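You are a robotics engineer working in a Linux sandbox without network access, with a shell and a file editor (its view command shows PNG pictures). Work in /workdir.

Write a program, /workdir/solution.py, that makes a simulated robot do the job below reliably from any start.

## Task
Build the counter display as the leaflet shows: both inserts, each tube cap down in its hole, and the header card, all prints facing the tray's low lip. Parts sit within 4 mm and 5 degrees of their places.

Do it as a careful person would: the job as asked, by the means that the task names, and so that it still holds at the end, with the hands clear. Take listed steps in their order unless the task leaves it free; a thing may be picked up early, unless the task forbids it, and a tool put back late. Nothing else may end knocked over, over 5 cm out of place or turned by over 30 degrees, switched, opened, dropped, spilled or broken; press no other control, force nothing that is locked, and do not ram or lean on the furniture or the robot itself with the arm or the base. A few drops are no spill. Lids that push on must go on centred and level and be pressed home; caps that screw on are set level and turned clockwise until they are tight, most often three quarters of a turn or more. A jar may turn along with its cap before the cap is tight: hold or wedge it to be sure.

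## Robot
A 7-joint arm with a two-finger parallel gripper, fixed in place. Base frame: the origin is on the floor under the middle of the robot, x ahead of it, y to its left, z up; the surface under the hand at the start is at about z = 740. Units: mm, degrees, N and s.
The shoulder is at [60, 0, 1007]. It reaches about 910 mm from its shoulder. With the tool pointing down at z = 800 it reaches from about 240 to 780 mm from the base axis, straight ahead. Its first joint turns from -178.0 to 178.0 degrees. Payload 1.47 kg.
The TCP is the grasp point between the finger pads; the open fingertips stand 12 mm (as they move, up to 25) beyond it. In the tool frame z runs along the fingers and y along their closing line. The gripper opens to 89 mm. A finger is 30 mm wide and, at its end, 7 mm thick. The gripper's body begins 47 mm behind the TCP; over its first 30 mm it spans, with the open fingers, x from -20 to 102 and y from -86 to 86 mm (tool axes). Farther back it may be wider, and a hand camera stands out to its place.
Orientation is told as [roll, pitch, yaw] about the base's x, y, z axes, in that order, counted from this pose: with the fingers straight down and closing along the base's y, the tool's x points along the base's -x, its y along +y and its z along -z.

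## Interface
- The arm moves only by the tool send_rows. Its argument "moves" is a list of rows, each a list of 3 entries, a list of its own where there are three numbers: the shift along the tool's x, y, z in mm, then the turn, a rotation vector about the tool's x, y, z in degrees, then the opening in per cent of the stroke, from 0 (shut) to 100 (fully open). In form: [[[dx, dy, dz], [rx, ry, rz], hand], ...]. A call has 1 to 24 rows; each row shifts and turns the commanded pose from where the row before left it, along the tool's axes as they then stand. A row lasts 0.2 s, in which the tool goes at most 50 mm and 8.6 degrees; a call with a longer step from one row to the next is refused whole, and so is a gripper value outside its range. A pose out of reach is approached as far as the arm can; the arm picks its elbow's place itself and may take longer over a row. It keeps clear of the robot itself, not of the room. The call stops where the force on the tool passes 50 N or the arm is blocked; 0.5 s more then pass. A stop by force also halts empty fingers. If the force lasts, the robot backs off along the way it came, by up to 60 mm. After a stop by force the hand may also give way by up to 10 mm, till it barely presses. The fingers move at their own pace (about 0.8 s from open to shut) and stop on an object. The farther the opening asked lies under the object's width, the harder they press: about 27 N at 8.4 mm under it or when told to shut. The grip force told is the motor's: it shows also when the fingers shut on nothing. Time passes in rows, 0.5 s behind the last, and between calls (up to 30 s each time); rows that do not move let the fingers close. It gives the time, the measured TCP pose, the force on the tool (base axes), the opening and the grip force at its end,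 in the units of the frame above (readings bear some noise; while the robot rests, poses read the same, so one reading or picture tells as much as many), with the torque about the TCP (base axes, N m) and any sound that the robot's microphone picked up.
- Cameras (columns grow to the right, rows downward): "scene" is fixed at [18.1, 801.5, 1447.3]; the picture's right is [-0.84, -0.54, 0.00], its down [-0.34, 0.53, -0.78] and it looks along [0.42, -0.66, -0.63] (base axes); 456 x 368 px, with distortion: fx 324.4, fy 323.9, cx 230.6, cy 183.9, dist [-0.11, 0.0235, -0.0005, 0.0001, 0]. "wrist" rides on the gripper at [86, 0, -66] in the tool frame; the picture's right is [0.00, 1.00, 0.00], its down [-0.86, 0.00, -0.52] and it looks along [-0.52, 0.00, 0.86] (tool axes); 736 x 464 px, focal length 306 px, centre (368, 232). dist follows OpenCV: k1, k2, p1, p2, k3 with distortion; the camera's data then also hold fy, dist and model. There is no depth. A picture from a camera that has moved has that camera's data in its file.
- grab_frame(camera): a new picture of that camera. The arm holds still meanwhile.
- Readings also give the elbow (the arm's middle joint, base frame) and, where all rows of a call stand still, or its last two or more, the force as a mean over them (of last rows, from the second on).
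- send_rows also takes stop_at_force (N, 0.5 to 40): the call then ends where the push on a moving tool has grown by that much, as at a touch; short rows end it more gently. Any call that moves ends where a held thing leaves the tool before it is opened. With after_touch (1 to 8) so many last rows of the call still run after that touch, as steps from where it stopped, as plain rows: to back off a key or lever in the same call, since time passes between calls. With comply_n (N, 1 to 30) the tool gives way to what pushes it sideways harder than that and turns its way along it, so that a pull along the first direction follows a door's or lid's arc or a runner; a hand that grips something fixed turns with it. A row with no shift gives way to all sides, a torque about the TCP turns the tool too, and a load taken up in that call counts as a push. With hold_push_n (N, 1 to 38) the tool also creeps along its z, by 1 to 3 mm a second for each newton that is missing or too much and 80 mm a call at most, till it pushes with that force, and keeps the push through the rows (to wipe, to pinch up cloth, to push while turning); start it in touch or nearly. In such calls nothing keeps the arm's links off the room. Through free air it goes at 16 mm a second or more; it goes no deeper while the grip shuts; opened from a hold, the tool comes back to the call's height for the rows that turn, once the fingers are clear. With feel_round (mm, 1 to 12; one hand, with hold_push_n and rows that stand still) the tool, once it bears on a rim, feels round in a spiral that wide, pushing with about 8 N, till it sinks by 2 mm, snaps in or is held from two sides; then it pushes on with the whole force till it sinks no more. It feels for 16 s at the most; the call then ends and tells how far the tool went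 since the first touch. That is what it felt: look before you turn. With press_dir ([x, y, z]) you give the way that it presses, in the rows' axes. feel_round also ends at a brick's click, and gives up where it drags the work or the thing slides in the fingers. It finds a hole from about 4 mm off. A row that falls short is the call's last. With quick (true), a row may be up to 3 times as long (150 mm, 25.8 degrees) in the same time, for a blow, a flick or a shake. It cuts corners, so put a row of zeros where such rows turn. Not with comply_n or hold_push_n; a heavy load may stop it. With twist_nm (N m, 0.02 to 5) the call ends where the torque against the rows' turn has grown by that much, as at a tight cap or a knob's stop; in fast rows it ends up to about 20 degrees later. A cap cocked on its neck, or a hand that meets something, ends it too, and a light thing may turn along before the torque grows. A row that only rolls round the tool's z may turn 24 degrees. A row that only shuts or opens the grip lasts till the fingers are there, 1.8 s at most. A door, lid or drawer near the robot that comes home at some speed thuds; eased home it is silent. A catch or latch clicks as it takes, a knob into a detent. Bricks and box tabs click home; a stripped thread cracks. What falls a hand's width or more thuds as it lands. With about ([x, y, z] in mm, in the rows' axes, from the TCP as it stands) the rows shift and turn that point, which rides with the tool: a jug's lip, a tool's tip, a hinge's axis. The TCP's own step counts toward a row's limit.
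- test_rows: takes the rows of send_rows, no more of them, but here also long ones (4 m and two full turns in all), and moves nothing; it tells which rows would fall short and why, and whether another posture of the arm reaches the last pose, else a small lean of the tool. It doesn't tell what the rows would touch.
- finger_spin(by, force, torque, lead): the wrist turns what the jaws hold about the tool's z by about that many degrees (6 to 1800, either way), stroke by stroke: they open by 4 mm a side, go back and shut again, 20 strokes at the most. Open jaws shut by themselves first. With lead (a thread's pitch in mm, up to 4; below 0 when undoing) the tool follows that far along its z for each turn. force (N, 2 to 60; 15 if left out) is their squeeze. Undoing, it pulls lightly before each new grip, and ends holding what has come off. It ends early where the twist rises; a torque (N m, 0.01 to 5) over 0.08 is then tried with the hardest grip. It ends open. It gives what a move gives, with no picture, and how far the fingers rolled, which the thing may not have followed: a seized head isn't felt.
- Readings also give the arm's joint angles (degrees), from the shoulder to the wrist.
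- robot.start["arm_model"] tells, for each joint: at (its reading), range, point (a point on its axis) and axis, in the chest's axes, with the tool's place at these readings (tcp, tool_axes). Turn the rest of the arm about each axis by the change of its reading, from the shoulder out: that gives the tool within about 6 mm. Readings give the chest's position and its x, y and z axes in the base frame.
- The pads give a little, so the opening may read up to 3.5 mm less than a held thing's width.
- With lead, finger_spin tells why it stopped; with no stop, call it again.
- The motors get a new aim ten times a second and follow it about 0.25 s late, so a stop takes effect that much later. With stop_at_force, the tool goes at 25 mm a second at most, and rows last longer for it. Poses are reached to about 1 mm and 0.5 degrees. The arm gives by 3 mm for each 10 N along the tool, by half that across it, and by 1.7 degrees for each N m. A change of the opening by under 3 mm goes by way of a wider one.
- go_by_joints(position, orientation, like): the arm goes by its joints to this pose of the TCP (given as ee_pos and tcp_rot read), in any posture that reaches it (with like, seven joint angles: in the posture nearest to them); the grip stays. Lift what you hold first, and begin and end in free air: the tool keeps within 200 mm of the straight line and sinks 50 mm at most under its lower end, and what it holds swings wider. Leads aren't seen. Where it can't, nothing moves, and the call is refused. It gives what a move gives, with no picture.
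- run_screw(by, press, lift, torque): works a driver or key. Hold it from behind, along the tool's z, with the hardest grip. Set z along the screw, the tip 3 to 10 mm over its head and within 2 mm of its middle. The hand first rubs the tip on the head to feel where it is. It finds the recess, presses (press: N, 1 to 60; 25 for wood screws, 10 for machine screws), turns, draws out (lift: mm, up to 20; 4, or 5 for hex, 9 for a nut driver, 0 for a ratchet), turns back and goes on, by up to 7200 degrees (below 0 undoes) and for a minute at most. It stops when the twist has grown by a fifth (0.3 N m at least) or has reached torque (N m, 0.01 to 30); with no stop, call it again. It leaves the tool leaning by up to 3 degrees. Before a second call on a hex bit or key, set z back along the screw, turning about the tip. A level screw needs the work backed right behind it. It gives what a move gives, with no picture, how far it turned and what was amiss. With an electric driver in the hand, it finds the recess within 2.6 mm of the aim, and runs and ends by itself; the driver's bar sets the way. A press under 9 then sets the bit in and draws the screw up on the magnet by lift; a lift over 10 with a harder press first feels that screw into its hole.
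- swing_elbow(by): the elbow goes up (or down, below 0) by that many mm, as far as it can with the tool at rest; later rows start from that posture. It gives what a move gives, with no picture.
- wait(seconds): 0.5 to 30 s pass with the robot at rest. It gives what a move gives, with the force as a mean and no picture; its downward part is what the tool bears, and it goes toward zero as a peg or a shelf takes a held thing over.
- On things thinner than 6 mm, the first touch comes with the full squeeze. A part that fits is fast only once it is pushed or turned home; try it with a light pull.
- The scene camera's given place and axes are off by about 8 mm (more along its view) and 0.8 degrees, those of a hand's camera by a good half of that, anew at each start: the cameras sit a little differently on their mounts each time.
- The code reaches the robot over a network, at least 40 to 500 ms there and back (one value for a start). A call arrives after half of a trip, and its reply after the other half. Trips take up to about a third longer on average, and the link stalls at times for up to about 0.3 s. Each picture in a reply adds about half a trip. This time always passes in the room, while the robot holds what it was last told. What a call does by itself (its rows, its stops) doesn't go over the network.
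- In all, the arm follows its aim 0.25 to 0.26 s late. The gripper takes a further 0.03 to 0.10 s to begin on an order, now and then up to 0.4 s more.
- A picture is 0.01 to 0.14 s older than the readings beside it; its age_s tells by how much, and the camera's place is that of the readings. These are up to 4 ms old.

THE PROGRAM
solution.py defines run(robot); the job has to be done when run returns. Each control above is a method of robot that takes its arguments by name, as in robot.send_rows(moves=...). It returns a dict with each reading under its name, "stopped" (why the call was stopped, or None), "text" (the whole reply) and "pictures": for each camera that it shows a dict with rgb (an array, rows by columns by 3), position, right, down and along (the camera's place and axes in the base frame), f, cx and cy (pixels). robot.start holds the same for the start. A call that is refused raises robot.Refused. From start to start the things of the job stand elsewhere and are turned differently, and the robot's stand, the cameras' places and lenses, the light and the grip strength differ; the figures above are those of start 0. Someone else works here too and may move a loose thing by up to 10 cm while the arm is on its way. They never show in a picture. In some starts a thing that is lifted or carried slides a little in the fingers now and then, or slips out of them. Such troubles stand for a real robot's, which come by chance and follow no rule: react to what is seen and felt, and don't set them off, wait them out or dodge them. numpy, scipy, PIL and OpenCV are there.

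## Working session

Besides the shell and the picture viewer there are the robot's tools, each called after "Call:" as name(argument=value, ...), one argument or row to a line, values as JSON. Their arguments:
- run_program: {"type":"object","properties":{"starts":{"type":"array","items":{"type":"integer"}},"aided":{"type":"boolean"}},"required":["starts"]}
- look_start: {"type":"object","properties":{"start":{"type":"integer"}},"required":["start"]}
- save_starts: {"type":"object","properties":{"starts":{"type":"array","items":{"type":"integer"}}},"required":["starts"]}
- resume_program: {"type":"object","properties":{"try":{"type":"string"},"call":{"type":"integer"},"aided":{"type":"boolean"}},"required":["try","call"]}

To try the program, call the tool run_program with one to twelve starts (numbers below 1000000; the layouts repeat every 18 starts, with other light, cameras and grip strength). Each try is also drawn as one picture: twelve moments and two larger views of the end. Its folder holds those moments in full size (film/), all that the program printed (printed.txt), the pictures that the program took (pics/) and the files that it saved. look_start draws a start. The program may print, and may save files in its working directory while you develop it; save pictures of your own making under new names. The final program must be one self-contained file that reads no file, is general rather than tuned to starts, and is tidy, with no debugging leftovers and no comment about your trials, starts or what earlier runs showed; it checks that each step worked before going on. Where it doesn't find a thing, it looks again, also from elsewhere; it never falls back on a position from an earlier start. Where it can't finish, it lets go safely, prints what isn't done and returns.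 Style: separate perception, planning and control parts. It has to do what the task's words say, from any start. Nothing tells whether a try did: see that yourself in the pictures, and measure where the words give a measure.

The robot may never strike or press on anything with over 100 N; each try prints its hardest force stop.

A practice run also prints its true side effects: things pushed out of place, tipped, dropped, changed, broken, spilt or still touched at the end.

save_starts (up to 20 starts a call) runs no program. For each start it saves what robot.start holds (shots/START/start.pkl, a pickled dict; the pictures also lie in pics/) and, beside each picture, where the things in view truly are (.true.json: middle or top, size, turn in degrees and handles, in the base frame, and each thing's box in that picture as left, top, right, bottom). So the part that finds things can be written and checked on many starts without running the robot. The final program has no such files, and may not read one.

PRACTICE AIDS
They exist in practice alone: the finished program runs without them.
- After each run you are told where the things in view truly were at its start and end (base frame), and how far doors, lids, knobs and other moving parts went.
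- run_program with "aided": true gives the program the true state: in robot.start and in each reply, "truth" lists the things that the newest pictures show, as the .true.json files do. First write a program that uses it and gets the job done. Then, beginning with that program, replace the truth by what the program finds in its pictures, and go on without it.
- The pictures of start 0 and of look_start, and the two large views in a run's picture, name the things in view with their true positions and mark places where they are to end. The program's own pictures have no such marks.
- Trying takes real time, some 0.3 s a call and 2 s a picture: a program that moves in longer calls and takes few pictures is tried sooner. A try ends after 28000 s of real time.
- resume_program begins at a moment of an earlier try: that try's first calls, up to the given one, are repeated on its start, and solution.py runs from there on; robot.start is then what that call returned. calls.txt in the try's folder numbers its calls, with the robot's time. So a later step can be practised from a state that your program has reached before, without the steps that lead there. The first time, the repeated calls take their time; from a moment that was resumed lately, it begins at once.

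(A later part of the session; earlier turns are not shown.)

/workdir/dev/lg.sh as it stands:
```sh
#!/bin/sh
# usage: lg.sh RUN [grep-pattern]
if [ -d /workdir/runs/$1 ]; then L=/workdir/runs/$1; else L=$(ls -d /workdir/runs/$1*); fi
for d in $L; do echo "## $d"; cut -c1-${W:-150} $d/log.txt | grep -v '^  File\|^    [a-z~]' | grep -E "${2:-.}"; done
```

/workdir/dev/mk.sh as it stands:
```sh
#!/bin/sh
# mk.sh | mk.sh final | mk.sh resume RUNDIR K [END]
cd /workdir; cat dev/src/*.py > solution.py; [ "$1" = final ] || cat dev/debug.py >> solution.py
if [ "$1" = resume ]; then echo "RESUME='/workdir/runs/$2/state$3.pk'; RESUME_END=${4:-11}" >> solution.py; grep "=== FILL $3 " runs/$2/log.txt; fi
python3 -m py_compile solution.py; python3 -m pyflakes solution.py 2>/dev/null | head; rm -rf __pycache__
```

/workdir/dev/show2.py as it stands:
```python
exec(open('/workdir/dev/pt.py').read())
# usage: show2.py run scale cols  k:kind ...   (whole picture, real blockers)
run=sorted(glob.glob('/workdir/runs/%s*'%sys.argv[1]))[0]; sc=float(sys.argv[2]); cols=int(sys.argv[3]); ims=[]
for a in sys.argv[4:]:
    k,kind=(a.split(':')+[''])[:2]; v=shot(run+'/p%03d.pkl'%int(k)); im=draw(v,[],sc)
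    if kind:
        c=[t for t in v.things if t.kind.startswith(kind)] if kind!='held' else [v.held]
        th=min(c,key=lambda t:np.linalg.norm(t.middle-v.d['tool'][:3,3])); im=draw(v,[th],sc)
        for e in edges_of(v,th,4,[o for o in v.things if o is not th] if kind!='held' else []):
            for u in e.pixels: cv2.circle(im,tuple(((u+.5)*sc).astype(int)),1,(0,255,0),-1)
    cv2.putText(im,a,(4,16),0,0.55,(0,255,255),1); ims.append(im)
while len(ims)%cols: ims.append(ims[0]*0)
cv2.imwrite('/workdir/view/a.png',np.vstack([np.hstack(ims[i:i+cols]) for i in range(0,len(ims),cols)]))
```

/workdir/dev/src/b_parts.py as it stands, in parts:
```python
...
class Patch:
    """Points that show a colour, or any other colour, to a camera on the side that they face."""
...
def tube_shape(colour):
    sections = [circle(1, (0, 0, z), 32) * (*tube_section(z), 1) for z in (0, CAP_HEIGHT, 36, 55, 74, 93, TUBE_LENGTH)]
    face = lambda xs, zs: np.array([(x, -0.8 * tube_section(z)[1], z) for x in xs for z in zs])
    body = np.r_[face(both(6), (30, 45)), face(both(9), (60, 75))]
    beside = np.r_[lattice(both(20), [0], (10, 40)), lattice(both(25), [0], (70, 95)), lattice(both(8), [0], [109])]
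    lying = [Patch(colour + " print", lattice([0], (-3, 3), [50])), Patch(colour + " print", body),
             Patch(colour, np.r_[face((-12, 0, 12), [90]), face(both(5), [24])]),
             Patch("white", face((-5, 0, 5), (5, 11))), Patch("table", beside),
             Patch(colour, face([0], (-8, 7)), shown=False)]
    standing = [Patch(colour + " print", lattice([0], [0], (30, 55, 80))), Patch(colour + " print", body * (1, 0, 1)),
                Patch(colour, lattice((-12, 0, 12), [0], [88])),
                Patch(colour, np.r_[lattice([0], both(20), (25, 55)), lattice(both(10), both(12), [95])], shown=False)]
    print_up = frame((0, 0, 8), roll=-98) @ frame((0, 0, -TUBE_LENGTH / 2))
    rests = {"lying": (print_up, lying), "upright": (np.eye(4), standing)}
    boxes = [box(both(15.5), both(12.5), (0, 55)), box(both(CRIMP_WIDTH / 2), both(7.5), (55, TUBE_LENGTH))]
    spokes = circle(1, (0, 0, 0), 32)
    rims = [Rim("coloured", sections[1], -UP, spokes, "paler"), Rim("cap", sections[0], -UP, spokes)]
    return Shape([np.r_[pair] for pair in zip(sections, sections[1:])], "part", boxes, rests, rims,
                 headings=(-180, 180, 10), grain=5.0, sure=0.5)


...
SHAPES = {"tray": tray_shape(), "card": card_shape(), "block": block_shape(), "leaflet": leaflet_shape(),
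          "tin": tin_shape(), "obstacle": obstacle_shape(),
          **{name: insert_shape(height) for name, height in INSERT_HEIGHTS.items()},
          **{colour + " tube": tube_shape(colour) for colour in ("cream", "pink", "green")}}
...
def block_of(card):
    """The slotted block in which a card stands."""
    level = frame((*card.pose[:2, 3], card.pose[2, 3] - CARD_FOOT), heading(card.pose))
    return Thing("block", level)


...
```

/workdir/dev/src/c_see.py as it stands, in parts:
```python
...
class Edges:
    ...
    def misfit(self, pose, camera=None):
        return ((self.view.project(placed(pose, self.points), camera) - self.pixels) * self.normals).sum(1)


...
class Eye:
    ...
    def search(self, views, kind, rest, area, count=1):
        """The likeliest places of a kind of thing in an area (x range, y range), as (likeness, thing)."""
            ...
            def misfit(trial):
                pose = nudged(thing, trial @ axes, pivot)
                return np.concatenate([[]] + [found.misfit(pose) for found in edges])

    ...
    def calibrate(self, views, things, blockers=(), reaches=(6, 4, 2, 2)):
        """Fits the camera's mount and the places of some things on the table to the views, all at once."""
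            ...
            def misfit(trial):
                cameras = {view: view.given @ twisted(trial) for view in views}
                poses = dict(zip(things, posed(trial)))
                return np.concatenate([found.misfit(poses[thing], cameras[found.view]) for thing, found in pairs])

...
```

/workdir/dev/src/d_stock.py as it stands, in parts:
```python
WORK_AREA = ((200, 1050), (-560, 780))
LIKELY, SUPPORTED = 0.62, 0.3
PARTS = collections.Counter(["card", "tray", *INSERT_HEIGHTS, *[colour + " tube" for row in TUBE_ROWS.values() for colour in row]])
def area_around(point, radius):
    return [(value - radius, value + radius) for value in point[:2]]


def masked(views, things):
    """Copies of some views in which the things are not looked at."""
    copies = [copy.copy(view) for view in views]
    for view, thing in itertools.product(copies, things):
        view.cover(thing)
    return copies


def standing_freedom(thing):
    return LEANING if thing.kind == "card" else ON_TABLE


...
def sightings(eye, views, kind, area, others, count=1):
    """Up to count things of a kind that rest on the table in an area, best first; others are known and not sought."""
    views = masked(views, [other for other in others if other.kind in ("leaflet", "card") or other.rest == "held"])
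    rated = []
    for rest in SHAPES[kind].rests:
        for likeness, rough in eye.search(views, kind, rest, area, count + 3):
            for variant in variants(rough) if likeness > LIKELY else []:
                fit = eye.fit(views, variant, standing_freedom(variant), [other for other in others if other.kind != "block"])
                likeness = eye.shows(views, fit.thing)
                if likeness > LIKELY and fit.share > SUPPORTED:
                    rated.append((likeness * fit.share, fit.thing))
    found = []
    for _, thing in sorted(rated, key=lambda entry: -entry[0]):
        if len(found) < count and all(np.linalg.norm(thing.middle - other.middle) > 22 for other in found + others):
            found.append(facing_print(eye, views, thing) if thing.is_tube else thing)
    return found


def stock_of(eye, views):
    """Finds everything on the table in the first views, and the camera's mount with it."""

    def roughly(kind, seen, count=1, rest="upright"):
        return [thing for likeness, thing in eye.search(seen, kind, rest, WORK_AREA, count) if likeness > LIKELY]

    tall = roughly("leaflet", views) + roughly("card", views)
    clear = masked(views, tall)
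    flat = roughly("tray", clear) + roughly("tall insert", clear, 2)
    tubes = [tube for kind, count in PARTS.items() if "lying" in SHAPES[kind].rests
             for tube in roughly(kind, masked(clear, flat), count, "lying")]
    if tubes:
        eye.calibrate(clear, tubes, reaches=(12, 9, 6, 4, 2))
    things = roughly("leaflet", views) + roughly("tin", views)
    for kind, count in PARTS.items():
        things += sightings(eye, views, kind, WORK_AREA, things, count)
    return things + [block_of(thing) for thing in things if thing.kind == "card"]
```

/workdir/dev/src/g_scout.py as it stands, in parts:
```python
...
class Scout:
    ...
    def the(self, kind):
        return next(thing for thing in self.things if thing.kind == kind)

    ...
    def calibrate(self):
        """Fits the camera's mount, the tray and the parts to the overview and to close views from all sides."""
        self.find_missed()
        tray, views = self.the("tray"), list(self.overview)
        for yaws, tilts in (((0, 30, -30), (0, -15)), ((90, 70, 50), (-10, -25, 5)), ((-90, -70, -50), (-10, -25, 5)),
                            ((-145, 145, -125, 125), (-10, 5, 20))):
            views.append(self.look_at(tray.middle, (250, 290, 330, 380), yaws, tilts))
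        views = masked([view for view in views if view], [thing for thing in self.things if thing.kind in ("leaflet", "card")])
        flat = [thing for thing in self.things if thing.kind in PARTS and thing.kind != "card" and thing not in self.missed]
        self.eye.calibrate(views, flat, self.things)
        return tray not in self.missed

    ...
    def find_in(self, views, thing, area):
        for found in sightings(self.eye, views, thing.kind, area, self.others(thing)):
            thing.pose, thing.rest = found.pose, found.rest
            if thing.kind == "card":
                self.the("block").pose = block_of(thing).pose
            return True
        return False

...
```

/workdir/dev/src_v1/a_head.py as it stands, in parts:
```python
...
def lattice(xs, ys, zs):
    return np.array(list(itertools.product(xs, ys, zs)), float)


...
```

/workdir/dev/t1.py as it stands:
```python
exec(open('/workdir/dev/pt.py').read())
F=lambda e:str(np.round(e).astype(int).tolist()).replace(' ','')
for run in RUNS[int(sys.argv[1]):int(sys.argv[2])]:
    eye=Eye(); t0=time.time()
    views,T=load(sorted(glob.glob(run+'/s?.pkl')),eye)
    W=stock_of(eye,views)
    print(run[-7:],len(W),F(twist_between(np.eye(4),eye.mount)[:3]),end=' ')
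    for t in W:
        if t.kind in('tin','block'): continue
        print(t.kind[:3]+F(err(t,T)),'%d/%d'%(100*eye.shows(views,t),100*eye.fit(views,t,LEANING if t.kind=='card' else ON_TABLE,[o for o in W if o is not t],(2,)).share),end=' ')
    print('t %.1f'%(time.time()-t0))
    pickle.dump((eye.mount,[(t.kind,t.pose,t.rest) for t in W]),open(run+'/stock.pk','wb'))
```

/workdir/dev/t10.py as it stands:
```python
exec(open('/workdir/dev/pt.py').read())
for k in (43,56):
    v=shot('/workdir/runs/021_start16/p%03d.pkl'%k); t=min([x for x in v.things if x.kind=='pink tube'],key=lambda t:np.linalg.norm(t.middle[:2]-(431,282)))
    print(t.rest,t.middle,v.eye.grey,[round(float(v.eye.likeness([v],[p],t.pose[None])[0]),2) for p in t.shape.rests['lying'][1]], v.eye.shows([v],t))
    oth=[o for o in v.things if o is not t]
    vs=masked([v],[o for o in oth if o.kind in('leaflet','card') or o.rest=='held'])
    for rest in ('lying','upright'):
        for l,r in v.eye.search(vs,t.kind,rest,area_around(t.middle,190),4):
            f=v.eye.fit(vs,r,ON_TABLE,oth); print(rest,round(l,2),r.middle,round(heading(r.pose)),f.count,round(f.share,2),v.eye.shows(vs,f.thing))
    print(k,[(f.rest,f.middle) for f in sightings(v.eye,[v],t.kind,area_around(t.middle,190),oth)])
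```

```bash
cd /workdir && python3 - <<'E'
import re
p='dev/src/b_parts.py'; s=open(p).read()
s=s.replace('''lying = [Patch(colour + " print", lattice([0], (-3, 3), [50])), Patch''','''lying = [Patch(colour + " print", face((-8, 0, 8), (42, 50, 58))), Patch''')
open(p,'w').write(s)
p='dev/src/d_stock.py'; s=open(p).read()
s=s.replace('''    views = masked(views, [other for other in others if other.kind in ("leaflet", "card") or other.rest == "held"])
    rated = []''','''    others = [other for other in others if other.kind not in ("block", "obstacle")]
    views, rated = masked(views, others), []''')
s=s.replace('''standing_freedom(variant), [other for other in others if other.kind != "block"])''','''standing_freedom(variant), others)''')
open(p,'w').write(s)
E
python3 dev/t10.py; (python3 dev/t1.py 0 9 > /tmp/a.txt &  python3 dev/t1.py 9 18 > /tmp/b.txt; wait); cat /tmp/a.txt /tmp/b.txt | cut -c1-330
```

```text
lying [431.51 282.23 748.38] [117.66 111.38 108.91] [0.87, 0.98, 0.96, 0.97, 0.98, 0.91] 0.9454353755228769
lying 0.96 [432.09 281.94 748.38] -87 84 0.97 0.9454353755228769
upright 0.93 [418.65 282.03 790.38] -28 8 0.22 0.8600196965738138
upright 0.86 [458.06 292.03 790.38] -153 15 0.38 0.8123395858669853
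upright 0.73 [473.01 272.23 790.38] -30 10 0.25 0.747423832908304
43 [('lying', array([431.3 , 282.28, 748.38]))]
lying [431.11 282.59 748.38] [117.66 111.38 108.91] [0.87, 0.98, 0.96, 0.97, 0.98, 0.91] 0.9454353755228769
lying 0.96 [432.16 281.19 748.38] -86 84 0.97 0.9454353755228769
upright 0.93 [418.05 281.62 790.38] -26 11 0.32 0.8171075775054929
upright 0.86 [457.42 292.37 790.38] -153 13 0.32 0.795745579928795
upright 0.77 [469.94 271.09 790.38] -46 2 0.05 0.4793379207118245
56 [('lying', array([431.11, 282.09, 748.38]))]
start19 14 [5,-1,16] lea[925,242,0] 90/14 car[1,-1,1] 95/80 tra[0,0,0] 94/90 tal[1,0,1] 94/94 low[0,0,0] 94/96 cre[1,0,0] 94/78 cre[1,0,-1] 93/72 pin[1,0,0] 93/91 pin[1,0,0] 93/84 pin[0,0,0] 94/77 gre[0,-1,-1] 94/84 gre[0,1,0] 94/81 gre[1,0,0] 91/80 t 16.5
start20 14 [-5,-4,-2] lea[917,179,0] 93/55 car[1,0,1] 85/88 tra[0,1,0] 91/77 tal[-1,0,1] 92/93 low[0,0,0] 94/97 cre[-1,0,0] 91/81 cre[1,1,0] 94/77 pin[1,1,0] 93/91 pin[0,0,0] 94/82 pin[0,0,0] 94/80 gre[0,1,0] 94/85 gre[0,0,0] 94/78 gre[0,0,0] 94/75 t 12.1
start21 15 [4,-5,8] lea[938,297,0] 87/32 car[2,-2,0] 95/64 tra[2,-1,0] 88/84 tal[2,-2,0] 93/89 low[2,-1,0] 94/90 cre[2,-1,0] 94/78 cre[1,0,0] 94/59 pin[1,-1,0] 94/88 pin[1,-1,0] 94/86 pin[2,0,0] 95/74 gre[1,-1,0] 95/85 gre[1,0,0] 93/77 gre[2,0,0] 93/75 t 12.0
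start22 15 [-4,-1,-2] lea[-2,1,1] 91/53 car[0,1,0] 92/80 tra[-1,1,0] 92/76 tal[-1,0,0] 94/97 low[-1,1,0] 94/94 cre[0,1,1] 95/80 cre[-2,0,1] 89/65 pin[0,1,0] 95/82 pin[0,1,0] 95/75 pin[-1,1,0] 94/75 gre[0,0,1] 94/84 gre[-1,1,0] 94/79 gre[-1,0,0] 93/70 t 13.5
start24 15 [3,2,8] lea[-1,-5,1] 95/54 car[3,-7,0] 69/37 tra[-2,-4,0] 91/49 tal[-1,-6,0] 93/71 low[0,-7,0] 94/76 cre[-1,-7,0] 94/75 cre[-3,-2,0] 94/76 pin[0,-4,-1] 95/74 pin[-3,-2,0] 94/70 pin[1,-5,0] 95/69 gre[-3,-3,0] 94/71 gre[1,-4,0] 91/68 gre[1,-5,0] 91/65 t 12.3
start25 15 [-2,4,6] lea[3,1,0] 91/69 car[2,-1,1] 95/80 tra[1,1,0] 93/78 tal[0,1,0] 94/95 low[-1,0,0] 94/94 cre[1,1,0] 95/79 cre[0,0,0] 92/70 pin[1,1,0] 96/85 pin[0,1,0] 94/80 pin[1,1,0] 95/73 gre[1,0,0] 95/80 gre[1,0,0] 94/78 gre[0,1,1] 95/77 t 12.7
start26 15 [-3,-1,0] lea[939,308,0] 89/26 car[2,0,0] 94/93 tra[1,1,0] 91/91 tal[0,1,0] 94/96 low[0,1,0] 94/97 cre[1,0,0] 94/84 cre[0,1,0] 92/71 pin[0,0,0] 95/92 pin[2,0,0] 94/89 pin[0,1,0] 93/78 gre[1,0,0] 95/88 gre[0,1,0] 94/82 gre[1,1,0] 94/79 t 11.4
start27 15 [-1,1,-5] lea[856,359,0] 91/41 car[2,0,0] 89/81 tra[1,1,0] 92/75 tal[1,1,0] 93/93 low[1,1,0] 94/93 cre[1,0,0] 93/80 cre[1,2,0] 93/65 pin[1,1,0] 94/88 pin[1,0,0] 94/86 pin[1,1,0] 95/78 gre[1,0,0] 93/89 gre[1,1,0] 94/82 gre[1,2,0] 94/76 t 11.0
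start28 15 [-4,-2,-3] lea[955,294,0] 80/9 car[2,0,1] 95/71 tra[0,1,0] 90/53 tal[-1,2,0] 94/96 low[-1,0,0] 94/93 cre[1,1,1] 95/76 cre[-2,0,-1] 93/66 pin[1,1,0] 94/93 pin[1,1,1] 94/80 pin[0,1,0] 93/76 gre[-1,1,0] 93/80 gre[1,0,0] 93/78 gre[-1,1,0] 94/75 t 11.4
start18 15 [-3,-1,1] lea[1,-2,1] 94/37 car[-1,-1,0] 93/82 tra[1,0,0] 93/70 tal[0,-2,0] 94/92 low[0,-2,0] 94/91 cre[1,0,0] 89/70 cre[1,-1,0] 86/68 pin[0,-1,0] 94/81 pin[0,0,-1] 94/74 pin[0,-1,0] 94/72 gre[1,0,-1] 94/78 gre[1,-1,0] 89/73 gre[0,0,0] 92/69 t 14.5
start23 15 [-1,-2,0] lea[-2,3,1] 93/46 car[0,2,1] 85/89 tra[0,2,1] 92/71 tal[-2,2,1] 94/84 low[-1,1,0] 94/93 cre[1,1,0] 92/76 cre[-1,0,0] 89/62 pin[0,2,0] 95/81 pin[-1,1,1] 94/79 pin[1,2,0] 89/78 gre[-1,0,1] 92/78 gre[-1,1,0] 91/79 gre[1,1,0] 95/72 t 11.2
start29 14 [2,2,1] lea[916,254,0] 94/45 car[1,1,0] 92/81 tra[0,1,0] 89/78 tal[-1,1,0] 93/97 low[-1,0,0] 94/94 cre[-1,0,-1] 93/82 cre[1,0,1] 94/80 pin[1,1,0] 94/93 pin[-1,1,0] 94/84 pin[1,1,0] 94/78 gre[0,1,0] 94/85 gre[-1,1,0] 93/82 gre[1,1,0] 93/78 t 11.2
start30 14 [-1,-3,4] lea[0,1,0] 90/40 car[1,-1,1] 91/80 tra[0,1,0] 90/83 tal[0,0,0] 93/95 low[0,0,0] 94/96 cre[1,0,0] 93/84 cre[0,0,0] 93/76 pin[0,0,0] 93/87 pin[0,0,0] 95/85 pin[0,0,0] 94/82 gre[0,0,0] 94/88 gre[0,0,0] 93/85 gre[0,0,0] 94/80 t 11.9
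start31 15 [1,0,-1] lea[919,316,0] 88/52 car[1,3,0] 95/78 tra[0,3,1] 90/69 tal[-3,2,0] 94/95 low[-2,2,0] 94/85 cre[1,2,1] 95/80 cre[-3,2,0] 90/67 pin[0,2,0] 94/91 pin[-2,2,0] 93/82 pin[2,2,1] 95/79 gre[1,2,0] 93/87 gre[-1,3,0] 93/78 gre[-2,3,0] 92/76 t 11.6
start32 15 [-2,3,8] lea[864,318,0] 88/40 car[1,0,0] 92/78 tra[1,0,0] 90/57 tal[1,0,0] 93/95 low[1,0,0] 94/95 cre[1,-1,0] 96/76 cre[1,1,0] 95/72 pin[0,-1,0] 93/90 pin[0,1,0] 94/85 pin[1,0,0] 94/83 gre[1,0,0] 94/83 gre[0,0,-1] 94/81 gre[1,1,0] 92/77 t 12.0
start33 14 [1,1,7] lea[931,195,0] 94/44 car[1,-2,1] 95/80 tra[0,0,0] 94/60 tal[0,0,0] 94/95 low[0,-1,0] 94/95 cre[0,0,0] 94/77 cre[1,1,0] 93/69 pin[0,0,0] 93/90 pin[0,0,0] 93/89 pin[1,0,-1] 94/83 gre[1,0,0] 94/84 gre[0,0,0] 93/85 gre[1,0,0] 94/78 t 12.1
start34 14 [-1,0,3] lea[904,226,0] 93/39 car[2,1,1] 95/79 tra[1,2,0] 89/76 tal[-1,2,0] 94/84 low[0,1,0] 94/89 cre[-1,1,0] 93/76 cre[2,2,0] 94/74 pin[1,2,0] 95/81 pin[0,2,0] 94/81 pin[2,2,0] 94/77 gre[0,2,0] 94/89 gre[2,2,0] 94/87 gre[0,2,0] 94/77 t 11.0
start35 15 [4,-2,-4] lea[929,188,0] 95/36 car[1,-2,0] 89/91 tra[-1,-1,1] 94/75 tal[-2,-2,0] 94/87 low[-2,-1,0] 94/89 cre[-1,-2,0] 94/76 cre[0,-1,0] 94/73 pin[-1,-1,0] 93/91 pin[-1,0,0] 95/85 pin[0,-1,0] 93/78 gre[-1,0,0] 93/86 gre[-1,0,0] 93/82 gre[-1,-1,1] 93/74 t 9.9
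```

```bash
cd /workdir && python3 - <<'E'
p='dev/src/d_stock.py'; s=open(p).read()
i=s.index('def stock_of')
s=s[:i]+'''def stock_of(eye, views):
    """Finds everything on the table in the first views, and the camera's mount with it."""

    def roughly(kind, seen, count=1, rest="upright"):
        return [thing for likeness, thing in eye.search(seen, kind, rest, WORK_AREA, count) if likeness > LIKELY]

    def closely(things):
        for kind, count in PARTS.items():
            things += sightings(eye, views, kind, WORK_AREA, things, count)
        return things

    tall = roughly("leaflet", views) + roughly("card", views)
    clear = masked(views, tall)
    large = roughly("tray", clear) + roughly("tall insert", clear, 2)
    tubes = [tube for kind, count in PARTS.items() if "lying" in SHAPES[kind].rests
             for tube in roughly(kind, masked(clear, large), count, "lying")]
    eye.calibrate(clear, tubes, reaches=(12, 9, 6, 4, 2))
    things = closely(roughly("leaflet", views))
    eye.calibrate(clear, low_parts(things), things)
    things = closely(roughly("leaflet", views) + roughly("tin", views))
    return things + [block_of(thing) for thing in things if thing.kind == "card"]
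'''
s=s.replace('''def standing_freedom(thing):''','''def low_parts(things):
    return [thing for thing in things if thing.kind in PARTS and thing.kind != "card"]


def standing_freedom(thing):''')
open(p,'w').write(s)
p='dev/src/c_see.py'; s=open(p).read()
s=s.replace('''                return np.concatenate([found.misfit(poses[thing], cameras[found.view]) for thing, found in pairs])''','''                return np.concatenate([[]] + [found.misfit(poses[thing], cameras[found.view]) for thing, found in pairs])''')
open(p,'w').write(s)
p='dev/src/g_scout.py'; s=open(p).read()
s=s.replace('''        flat = [thing for thing in self.things if thing.kind in PARTS and thing.kind != "card" and thing not in self.missed]
        self.eye.calibrate(views, flat, self.things)''','''        self.eye.calibrate(views, [thing for thing in low_parts(self.things) if thing not in self.missed], self.things)''')
open(p,'w').write(s)
E
(python3 dev/t1.py 0 9 > /tmp/a.txt &  python3 dev/t1.py 9 18 > /tmp/b.txt; wait); cat /tmp/a.txt /tmp/b.txt | sed -E 's/ [0-9]+\/[0-9]+//g' | cut -c1-330
```

```text
start19 14 [5,0,15] lea[921,239,0] car[1,-1,1] tra[0,0,0] tal[1,-1,0] low[0,0,0] cre[1,0,0] cre[0,0,0] pin[1,-1,0] pin[1,-1,0] pin[0,0,0] gre[0,-1,-1] gre[1,0,0] gre[0,1,0] t 19.0
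start20 14 [-5,-4,-2] lea[917,179,0] car[1,0,1] tra[1,1,0] tal[0,1,1] low[0,1,0] cre[-1,1,0] cre[1,1,0] pin[1,0,0] pin[1,1,0] pin[0,1,0] gre[1,1,0] gre[1,1,0] gre[0,1,0] t 19.0
start21 15 [5,-4,8] lea[939,296,0] car[2,-2,0] tra[2,-1,0] tal[2,-2,0] low[2,-1,0] cre[2,-1,0] cre[2,0,0] pin[1,-2,0] pin[1,-2,0] pin[2,0,0] gre[1,-1,0] gre[1,0,0] gre[2,0,0] t 19.0
start22 15 [-3,-1,-3] lea[0,0,1] car[0,0,0] tra[0,0,0] tal[0,0,0] low[0,1,0] cre[0,1,0] cre[-1,1,1] pin[0,0,0] pin[0,0,0] pin[0,1,0] gre[0,0,0] gre[0,1,0] gre[0,1,0] t 20.2
start24 15 [2,3,7] lea[-3,-2,1] car[-1,1,0] tra[-3,-2,0] tal[-2,-4,1] low[-1,-5,0] cre[-3,-1,0] cre[-3,-5,0] pin[-1,-3,-1] pin[-3,-1,0] pin[-1,-4,0] gre[-3,-1,0] gre[0,-3,0] gre[-1,-4,0] t 19.0
start25 15 [-1,4,5] lea[1,2,2] car[2,1,0] tra[2,1,0] tal[0,1,0] low[-1,1,0] cre[2,1,0] cre[0,1,0] pin[1,1,0] pin[0,1,0] pin[1,0,0] gre[2,0,0] gre[0,1,1] gre[1,1,0] t 17.6
start26 15 [-3,0,0] lea[939,308,0] car[2,1,0] tra[1,1,0] tal[0,1,0] low[0,1,0] cre[1,0,0] cre[0,1,0] pin[0,1,0] pin[2,0,0] pin[0,2,0] gre[1,0,0] gre[0,2,0] gre[1,1,0] t 18.7
start27 15 [0,2,-6] lea[859,366,0] car[2,0,0] tra[1,1,0] tal[2,2,0] low[2,2,0] cre[1,0,0] cre[1,3,0] pin[1,0,0] pin[1,0,0] pin[1,1,0] gre[2,0,0] gre[1,1,0] gre[1,2,0] t 18.7
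start28 15 [-5,-2,-3] lea[954,293,0] car[3,1,1] tra[0,2,0] tal[-1,3,1] low[-1,1,0] cre[1,2,1] cre[-2,1,-1] pin[1,2,0] pin[2,1,1] pin[0,2,1] gre[1,1,0] gre[-1,2,0] gre[-1,2,0] t 21.7
start18 15 [-3,-3,0] lea[3,-5,1] car[0,-1,0] tra[2,0,0] tal[1,-1,0] low[1,0,0] cre[1,0,0] cre[1,0,0] pin[1,-1,0] pin[1,-1,0] pin[0,0,0] gre[1,0,0] gre[1,1,0] gre[0,-1,0] t 19.7
start23 15 [-2,-3,0] lea[1,4,1] car[1,2,1] tra[0,2,1] tal[-2,3,1] low[-1,2,0] cre[1,2,0] cre[-2,1,0] pin[1,2,0] pin[2,2,1] pin[-1,2,1] gre[-1,1,0] gre[-1,1,1] gre[2,1,0] t 18.9
start29 14 [2,2,1] lea[916,255,0] car[1,0,0] tra[0,1,0] tal[0,2,0] low[-1,1,0] cre[-1,1,-1] cre[1,0,0] pin[1,1,0] pin[0,1,0] pin[2,0,0] gre[1,2,0] gre[-1,1,0] gre[1,1,0] t 18.5
start30 14 [-1,-2,4] lea[0,1,0] car[1,-1,1] tra[0,1,0] tal[0,0,0] low[0,0,0] cre[1,0,0] cre[0,1,0] pin[1,0,0] pin[0,1,0] pin[-1,1,0] gre[0,1,0] gre[0,1,0] gre[-1,1,0] t 19.5
start31 15 [0,1,-2] lea[918,318,0] car[1,4,0] tra[0,3,1] tal[-3,4,0] low[-2,3,0] cre[1,2,1] cre[-4,3,0] pin[0,3,0] pin[-2,3,0] pin[2,2,1] gre[2,2,0] gre[-2,4,0] gre[-1,4,0] t 17.4
start32 15 [-2,3,8] lea[864,319,0] car[1,-1,0] tra[1,0,0] tal[2,0,0] low[1,0,0] cre[0,-1,0] cre[2,1,0] pin[0,-1,0] pin[0,1,0] pin[1,0,0] gre[1,0,-1] gre[0,0,-1] gre[1,1,0] t 18.7
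start33 14 [0,2,6] lea[930,194,0] car[1,-1,1] tra[1,0,0] tal[1,0,0] low[0,0,0] cre[0,0,0] cre[1,1,0] pin[1,0,0] pin[1,0,0] pin[1,0,0] gre[1,1,0] gre[1,0,0] gre[1,0,0] t 18.3
start34 14 [-1,1,3] lea[904,227,0] car[2,2,1] tra[1,2,0] tal[-1,2,1] low[-1,1,0] cre[-2,1,0] cre[2,2,0] pin[1,2,0] pin[0,2,0] pin[2,2,0] gre[0,2,0] gre[2,2,0] gre[-1,2,0] t 18.8
start35 15 [4,-2,-4] lea[929,189,0] car[2,-1,0] tra[0,0,1] tal[-2,-1,0] low[-1,1,0] cre[-2,-1,1] cre[0,-1,0] pin[-1,0,0] pin[-1,0,0] pin[0,-1,0] gre[-1,0,0] gre[0,0,0] gre[-1,0,1] t 18.0
```

```bash
cd /workdir && python3 - <<'E'
p='dev/src/d_stock.py'; s=open(p).read()
i=s.index('def stock_of')
s=s[:i]+'''def stock_of(eye, views):
    """Finds everything on the table in the first views, and roughly the camera's mount with it."""

    def roughly(kind, seen, count=1, rest="upright"):
        return [thing for likeness, thing in eye.search(seen, kind, rest, WORK_AREA, count) if likeness > LIKELY]

    clear = masked(views, roughly("leaflet", views) + roughly("card", views))
    large = roughly("tray", clear) + roughly("tall insert", clear, 2)
    tubes = [tube for kind, count in PARTS.items() if "lying" in SHAPES[kind].rests
             for tube in roughly(kind, masked(clear, large), count, "lying")]
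    eye.calibrate(clear, tubes, reaches=(12, 9, 6, 4, 2))
    things = roughly("leaflet", views) + roughly("tin", views)
    for kind, count in PARTS.items():
        things += sightings(eye, views, kind, WORK_AREA, things, count)
    return things + [block_of(thing) for thing in things if thing.kind == "card"]
'''
s=s.replace('''def low_parts(things):
    return [thing for thing in things if thing.kind in PARTS and thing.kind != "card"]


''','')
open(p,'w').write(s)
p='dev/src/g_scout.py'; s=open(p).read()
s=s.replace('''        self.eye.calibrate(views, [thing for thing in low_parts(self.things) if thing not in self.missed], self.things)
''','''        self.eye.calibrate(views, [thing for thing in self.things if thing.kind in PARTS and thing not in {card, *self.missed}],
                           self.things)
        self.find_in(self.overview, card, area_around(card.middle, 20))
''')
s=s.replace('''        tray, views = self.the("tray"), list(self.overview)''','''        tray, card, views = self.the("tray"), self.the("card"), list(self.overview)''')
s=s.replace('''[thing for thing in self.things if thing.kind in ("leaflet", "card")])
        self.eye''','''[thing for thing in self.things if thing.kind in ("leaflet", "card")])
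        self.eye''')
open(p,'w').write(s)
E
dev/mk.sh
```

```text
(no output)
```

Call:
run_program(
  starts=[16],
  aided=true,
)

```text
start 16: the program ran to its end; ended at 1029 s after 674 calls; force stops 0; side effects: none; picture: runs/022_start16/film.png
truly, at the start (base frame, mm): display tray middle [678.0, -25.0, 759.0], turned 3.0 degrees; tall display insert middle [671.0, 322.0, 767.0], turned -98.0 degrees; low display insert middle [573.0, 308.0, 756.0], turned -83.0 degrees; header card middle [684.0, -212.0, 848.0], turned -73.0 degrees; body cream travel tube middle [440.0, 425.0, 748.0], turned -66.0 degrees; body cream travel tube middle [432.0, -179.0, 748.0], turned -83.0 degrees; foot balm travel tube middle [432.0, 282.0, 748.0], turned -86.0 degrees; foot balm travel tube middle [547.0, -367.0, 748.0], turned -60.0 degrees; foot balm travel tube middle [473.0, -45.0, 748.0], turned -46.0 degrees; hand cream travel tube middle [460.0, 350.0, 748.0], turned -92.0 degrees; hand cream travel tube middle [562.0, -163.0, 748.0], turned -117.0 degrees; hand cream travel tube middle [563.0, 91.0, 748.0], turned -74.0 degrees; slotted block middle [687.0, -211.0, 757.0], turned -73.0 degrees
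truly, at the end (base frame, mm): display tray middle [679.0, -25.0, 759.0], turned 3.0 degrees; tall display insert middle [678.0, 1.0, 771.0], turned -177.0 degrees; low display insert middle [682.0, -55.0, 760.0], turned -177.0 degrees; header card middle [676.0, 37.0, 844.0], turned 3.0 degrees; body cream travel tube middle [655.0, -1.0, 830.0], turned 3.0 degrees; body cream travel tube middle [609.0, -1.0, 830.0], turned 3.0 degrees; foot balm travel tube middle [748.0, 5.0, 830.0], turned 3.0 degrees; foot balm travel tube middle [611.0, -58.0, 808.0], turned -177.0 degrees; foot balm travel tube middle [702.0, 2.0, 830.0], turned 3.0 degrees; hand cream travel tube middle [753.0, -50.0, 808.0], turned 3.0 degrees; hand cream travel tube middle [658.0, -56.0, 808.0], turned 3.0 degrees; hand cream travel tube middle [706.0, -54.0, 808.0], turned 3.0 degrees; display leaflet middle [901.0, 223.0, 873.0], turned -88.0 degrees; slotted block middle [688.0, -211.0, 757.0], turned -74.0 degrees
[] troubles 4 finds 4 misfits 1
calls 674 pics 86 sim 1029 real 495 cpu 74
```

```bash
cd /workdir && W=170 dev/lg.sh 022 | grep -v 'as was asked\|stop: ' | awk '/FILL 0/,/FILL 3/' | head -90; echo ...;  W=170 dev/lg.sh 022 | awk '/FILL 6/,/FILL 7/';  W=170 dev/lg.sh 022 | awk '/FILL 10/,/xxx/'
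```

```text
  45    79 === FILL 0 tall insert [ 0.  25.3  4. ]
  45    79 take tall insert upright [671.2 322.4 767.4] -> built [676.7  -0.7 771.4] cost 0/0/13
  51    94   refit p011 tall insert True 0.88 moved [-0.2 -0.3 -0.1] err [-0.   0.1  0.4  0.3] tilt 0
  58   102   hold p012 True 0.74 [ 0.1  0.1 -0.2 -0.1  0.4  0. ] err [-0.2 -0.6  0.   0.4] tilt 0 w 54.8
  58   102   took w 54.8
  62   108   hold p013 True 0.70 [ 0.   0.1  0.1  0.2 -0.1 -0.1] err [-0.3  0.4  0.5  0.2] tilt 0 w 54.8
  62   108   refit p013 tray True 0.87 moved [-0.1  0.5 -0.1] err [ 0.  -0.5  0.4  0. ] tilt 0
  70   120   dips True [ 0.2  0.1 -4.7] n 8 [-0.1, 0.4, -1.1] [-0.02, 0.0, -0.03]
  73   124   bottoms True 0.2
  73   124   enter True at [0.2 0.2 0.2] [-0.2, -0.4, -0.1] [0.0, 0.07, -0.01]
  77   128   refit p014 tall insert True 0.78 moved [0.3 0.3 0.2] err [-0.   0.   0.4  0.2] tilt 0
  77   128   refit p014 tray True 0.69 moved [-0.3 -0.3 -0.1] err [ 0.1 -0.6  0.4  0.1] tilt 0
  77   128   confirm True err [-0.   0.   0.4  0.2] tilt 0
  77   128 === FILL 1 low insert [  0.  -31.2   4. ]
  77   128 take low insert upright [573.4 308.4 756.4] -> built [679.8 -56.7 760.4] cost 8/0/12
  82   135   refit p015 low insert True 0.88 moved [-0.1 -0.2 -0.1] err [0.3 0.2 0.4 0.4] tilt 0
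  89   143   hold p016 True 0.82 [ 0.  -0.1 -0.5 -0.  -0.2 -0.2] err [-0.5 -0.7 -0.5 -0.6] tilt 0 w 54.8
  89   143   took w 54.8
  93   151   hold p017 True 0.66 [-0.1 -0.   0.2 -0.2  0.3  0. ] err [-0.3  0.3  0.2 -0.1] tilt 0 w 54.8
  93   151   refit p017 tall insert False 0.64 moved [0. 0. 0.] err [-0.   0.   0.4  0.2] tilt 0
  93   151   refit p017 tray True 0.55 moved [-0.4  0.3 -0.3] err [-0.3 -0.3  0.4 -0.1] tilt 0
  93   151   refit p017 tall insert False 0.65 moved [0. 0. 0.] err [-0.3  0.3  0.4 -0. ] tilt 0
  98   160   enter True at [-0.2  3.5 29.8] [0.3, 0.7, -0.6] [0.0, 0.0, -0.03]
 104   170   bottoms True -0.0
 107   172   refit p018 low insert True 0.90 moved [1.5 2.  0.2] err [-0.2 -0.4  0.4  0. ] tilt 0
 107   172   refit p018 tray True 0.75 moved [-0.8 -1.6 -0. ] err [-0.6  0.2  0.4 -0. ] tilt 0
 107   172   confirm True err [-0.2 -0.4  0.4  0. ] tilt 0
 107   172 === FILL 2 cream tube [-70.5   0.   36. ]
 107   172 take cream tube lying [ 432.4 -179.1  748.4] -> upright [ 505.1 -243.   790.4] cost 2/0/64
 112   182   refit p019 cream tube True 0.87 moved [-0.7 -0.3  0.1] err [-0.2 -0.3  0.4 -0. ] tilt 98
 117   189   took w 30.2
 121   197   hold p020 True 0.92 [ 0.1  0.1  5.8  0.3 -0.1  0.3] err [ 0.  -0.9 -0.   0.4] tilt 1 w 29.3
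 126   205 take cream tube upright [ 505.1 -243.   790.4] -> built [606.7  -2.4 830.4] cost 0/0/9
 131   214   refit p021 cream tube True 0.83 moved [0.6 2.4 4.3] err [0.7 1.5 0.4 4.2] tilt 0
 136   221   took w 6.0
 140   227   hold p022 True 0.87 [-0.2 -0.   0.  -0.   0.5 -0. ] err [ 0.1 -0.3 -0.1  0.1] tilt 0 w 6.0
 140   227   refit p022 tall insert True 0.97 moved [-0.   0.1  0. ] err [0.2 0.3 0.4 0. ] tilt 0
 140   227   refit p022 tray True 0.51 moved [ 0.5 -0.7 -0.2] err [-0.1 -0.4  0.4 -0.1] tilt 0
 148   236   dips True [ 0.5  0.4 -4.9] n 8 [0.4, -0.8, -0.7] [0.01, 0.03, -0.02]
 149   238   bottoms True -0.1
 149   238   enter True at [ 0.3 -0.7 -0.1] [0.3, -0.1, 0.7] [-0.01, 0.02, 0.01]
 153   241   refit p023 tall insert True 0.96 moved [ 0.5 -0.1 -0. ] err [-0.4  0.2  0.4 -0. ] tilt 0
 153   241   refit p023 tray False 0.49 moved [0. 0. 0.] err [ 0.3 -0.6  0.4 -0.2] tilt 0
 153   241   confirm True err [-0.8 -0.5  0.4 -0. ] tilt 0
 153   241 === FILL 3 cream tube [-23.5   0.   36. ]
...
 310   482 === FILL 6 pink tube [-70.5   0.   14. ]
 310   482 take pink tube lying [ 547.  -367.3  748.4] -> upright [ 555.1 -318.   790.4] cost 2/0/34
 315   493   refit p041 pink tube True 0.91 moved [-0.4  0.4  0. ] err [-0.4  0.1  0.4 -0.4] tilt 98
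 320   500   took w 30.5
 324   508   hold p042 False 0.13 [ 0.  0. -0. -0. -0.  0.] err [-4.5 -7.1  1.6  6.6] tilt 37 w 30.8
 327   514    stop: stopped in row 8: the force on the [544.4, -336.6, 784.2] [1.0, 0.1, -0.2] [0.03, -0.04, 0.03] w 30.8
 329   516 take pink tube upright [ 555.1 -318.   790.4] -> built [610.8 -58.  808.4] cost 0/0/8
 334   526   MISSED p043 [('pink tube', array([ 555., -318.,  790.]))]
 334   526   refit p043 pink tube False 0.03 moved [0. 0. 0.] err [10.1 -8.  42.4 11.6] tilt 98
 334   526   TROUBLE the pink tube is not where it was
 336   530 FIND pink tube [ 555.1 -318.   790.4]
 340   534   found True lying [ 544.9 -309.8  748.4] err [-0.1  0.2  0.4 -0.1] tilt 98
 340   534 take pink tube lying [ 544.9 -309.8  748.4] -> upright [ 555.1 -293.   790.4] cost 2/0/50
 345   542   refit p045 pink tube True 0.87 moved [ 0.5 -0.4 -0.1] err [ 0.4 -0.1  0.4 -0.2] tilt 98
 350   549   took w 30.1
 353   557    stop: the held thing left the tool; the commanded pose is now the measured one [533.0, -298.6, 830.3] [0.4, -0.2, 0.1] [0.0, -0.01, -0.01] w 20.4
 353   557   TROUBLE the arm was stopped
 355   561 FIND pink tube [ 532.3 -299.4  748.4]
 359   567   found True upright [ 550.3 -294.2  790.4] err [ -0.7  -0.2   0.4 179.6] tilt 0
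 359   567 take pink tube upright [ 550.3 -294.2  790.4] -> built [610.8 -58.  808.4] cost 0/0/8
 364   573   refit p047 pink tube True 0.56 moved [-0.7  0.1 -3.1] err [ -1.4  -0.1   0.4 176.5] tilt 0
 369   580   took w 5.9
 373   586   hold p048 True 0.83 [4.  0.6 0.  0.4 0.9 0. ] err [  3.4  -0.3   8.3 179.9] tilt 0 w 4.0
 373   586   refit p048 low insert True 0.87 moved [-0.6 -0.2  0.1] err [-0.4 -0.7  0.4  0. ] tilt 0
 373   586   refit p048 tray True 0.96 moved [ 0.7  1.  -0.3] err [-0.4 -0.1  0.4 -0.2] tilt 0
 375   589    stop: stopped in row 5: the force on the [604.6, -58.9, 892.9] [0.6, 0.3, 0.7] [0.03, 0.01, 0.02] w 4.0
 375   589   dips False [ 0.2 -0.3  6. ] n 2 [0.6, 0.3, 0.7] [0.03, 0.01, 0.02]
 375   589   enter False at [ 0.5  0.5 26. ] [0.6, 0.3, 0.7] [0.03, 0.01, 0.02]
 379   592   hold p049 True 0.80 [-3.2  0.1 -0.1  0.1  0.4 -0. ] err [  0.1   0.4   0.2 179.9] tilt 0 w 4.0
 379   592   refit p049 low insert True 0.93 moved [0.4 0.1 0. ] err [ 0.  -0.6  0.4  0.1] tilt 0
 379   592   refit p049 tray True 0.97 moved [-0.2  0.  -0. ] err [-0.1 -0.   0.4 -0.2] tilt 0
 387   601   dips True [-0.2 -0.1 -4.4] n 8 [-0.3, 0.4, -0.9] [0.0, 0.0, 0.01]
 388   603    stop: stopped in row 7: the force on the [606.6, -58.3, 874.8] [-0.1, 0.4, 0.2] [0.01, 0.02, 0.01] w 4.0
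 388   603   bottoms True -0.1
 388   603   enter True at [-0.7 -0.1 -0.1] [-0.1, 0.4, 0.2] [0.01, 0.02, 0.01]
 392   606   refit p050 low insert True 0.93 moved [-0.3  0.1 -0. ] err [-0.3 -0.5  0.4  0. ] tilt 0
 392   606   refit p050 tray True 1.00 moved [ 0.1 -0.   0.1] err [-0.3  0.1  0.4 -0.1] tilt 0
 392   606   confirm True err [   0.3   -0.2    0.4 -180. ] tilt 0
 392   606 === FILL 7 green tube [-23.5   0.   14. ]
 584   894 === FILL 10 card [ 0.  58.7  4. ]
 584   894 take card upright [ 683.8 -211.1  848.3] -> built [675.2  33.8 844.4] cost 10/0/8
 589   904   refit p072 card True 0.38 moved [-0.2 -0.4  0.2] err [-0.3  0.5  0.3  0.5] tilt 2
 594   911   took w 3.0
 595   913    stop: stopped in row 1: the held thing left the tool; the commanded pose is now the measured one [687.8, -236.7, 984.0] [0.3, 0.1, -0.7] [0.01, -0.01, 0.0] 
 595   913   TROUBLE the arm was stopped
 596   914 FIND card [ 684.9 -237.6  848.3]
 637   976   found True upright [ 685.2 -220.2  848.2] err [ 0.2 -0.2  0.2  0.5] tilt 3
 637   976 take card upright [ 685.2 -220.2  848.2] -> built [675.2  33.8 844.4] cost 10/0/8
 642   986   refit p083 card True 0.43 moved [ 0.8  0.6 -1.2] err [ 1.2  0.6  0.2 -0.7] tilt 3
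 647   992   took w 2.9
 653  1002   hold p084 True 0.86 [-0.4  0.6  0.1  0.2 -0.   0. ] err [ 0.1  0.4  0.4 -0.1] tilt 0 w 2.9
 653  1002   refit p084 tray True 0.64 moved [ 0.7 -0.5 -0.1] err [ 0.1 -0.4  0.4 -0.1] tilt 0
 665  1016   dips True [ 0.  -0.  -4.7] n 12 [-0.4, 0.4, 0.2] [0.0, 0.01, -0.03]
 669  1022    stop: stopped in row 7: the force on the [701.3, 34.6, 953.6] [0.0, -0.4, 1.6] [-0.01, 0.09, 0.02] w 2.9
 669  1022   bottoms True 6.8
 669  1022   enter True at [-0.1 -0.1  6.8] [0.0, -0.4, 1.6] [-0.01, 0.09, 0.02]
 673  1025   refit p085 tray True 0.64 moved [ 0.1  0.8 -0.5] err [ 0.2  0.4  0.4 -0.5] tilt 0
 673  1025   refit p085 card True 0.47 moved [ 1.6 -0.6  0.4] err [ 2.1 -1.   0.4 -0.1] tilt 2
 673  1025   confirm True err [ 2.1 -1.   0.4 -0.1] tilt 2
 674  1029   SHORT 6 [np.float64(42.0), np.float64(28.0), np.float64(15.0), np.float64(1.0), np.float64(12.0), np.float64(26.0)] [  3.   51.4   0.3  21.8  -0.4 106.7   0.
ee_pos: [702.6, 34.5, 1074.7]
tcp_rot: [0.1, 0.0, -177.2]
wrist_force: [-0.4, 0.3, -0.3]
torque: [0.02, 0.02, 0.0]
width: 21.9
grip_force: 0.0
joint angles: [3.0, 51.4, 0.3, 21.8, -0.4, 106.7, 0.3]
elbow: [323.3, 13.8, 1150.8]
out of reach, approached as far as the arm can: row 5 (row
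```

View /workdir/runs/022_start16/film.png

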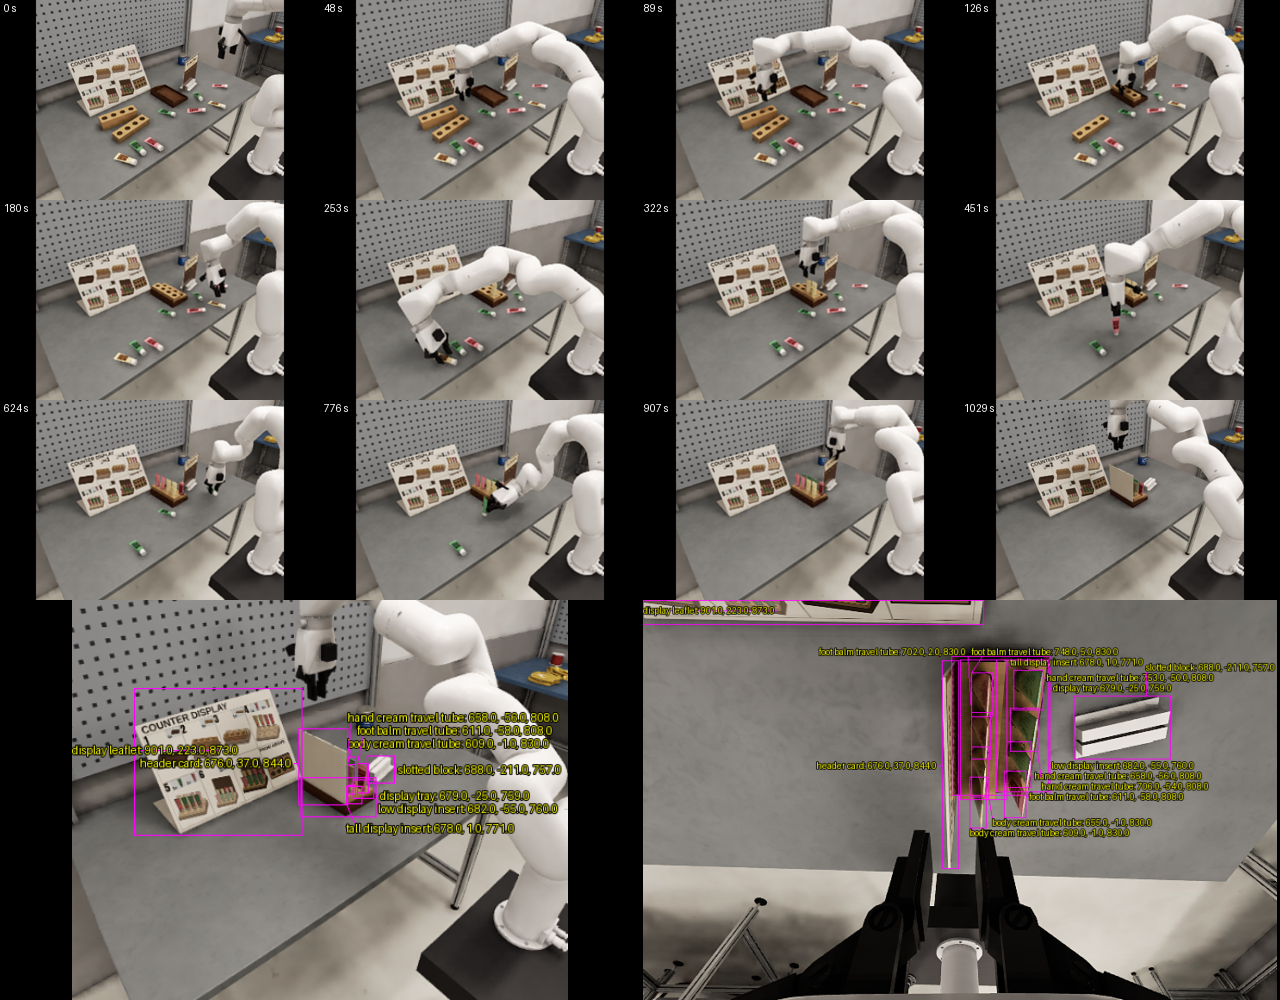

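```bash
cd /workdir && python3 dev/show2.py 022_start16 1 2 17:held 17:tall 42:held 46:pink 72:card 85:card
```

```text
(no output)
```

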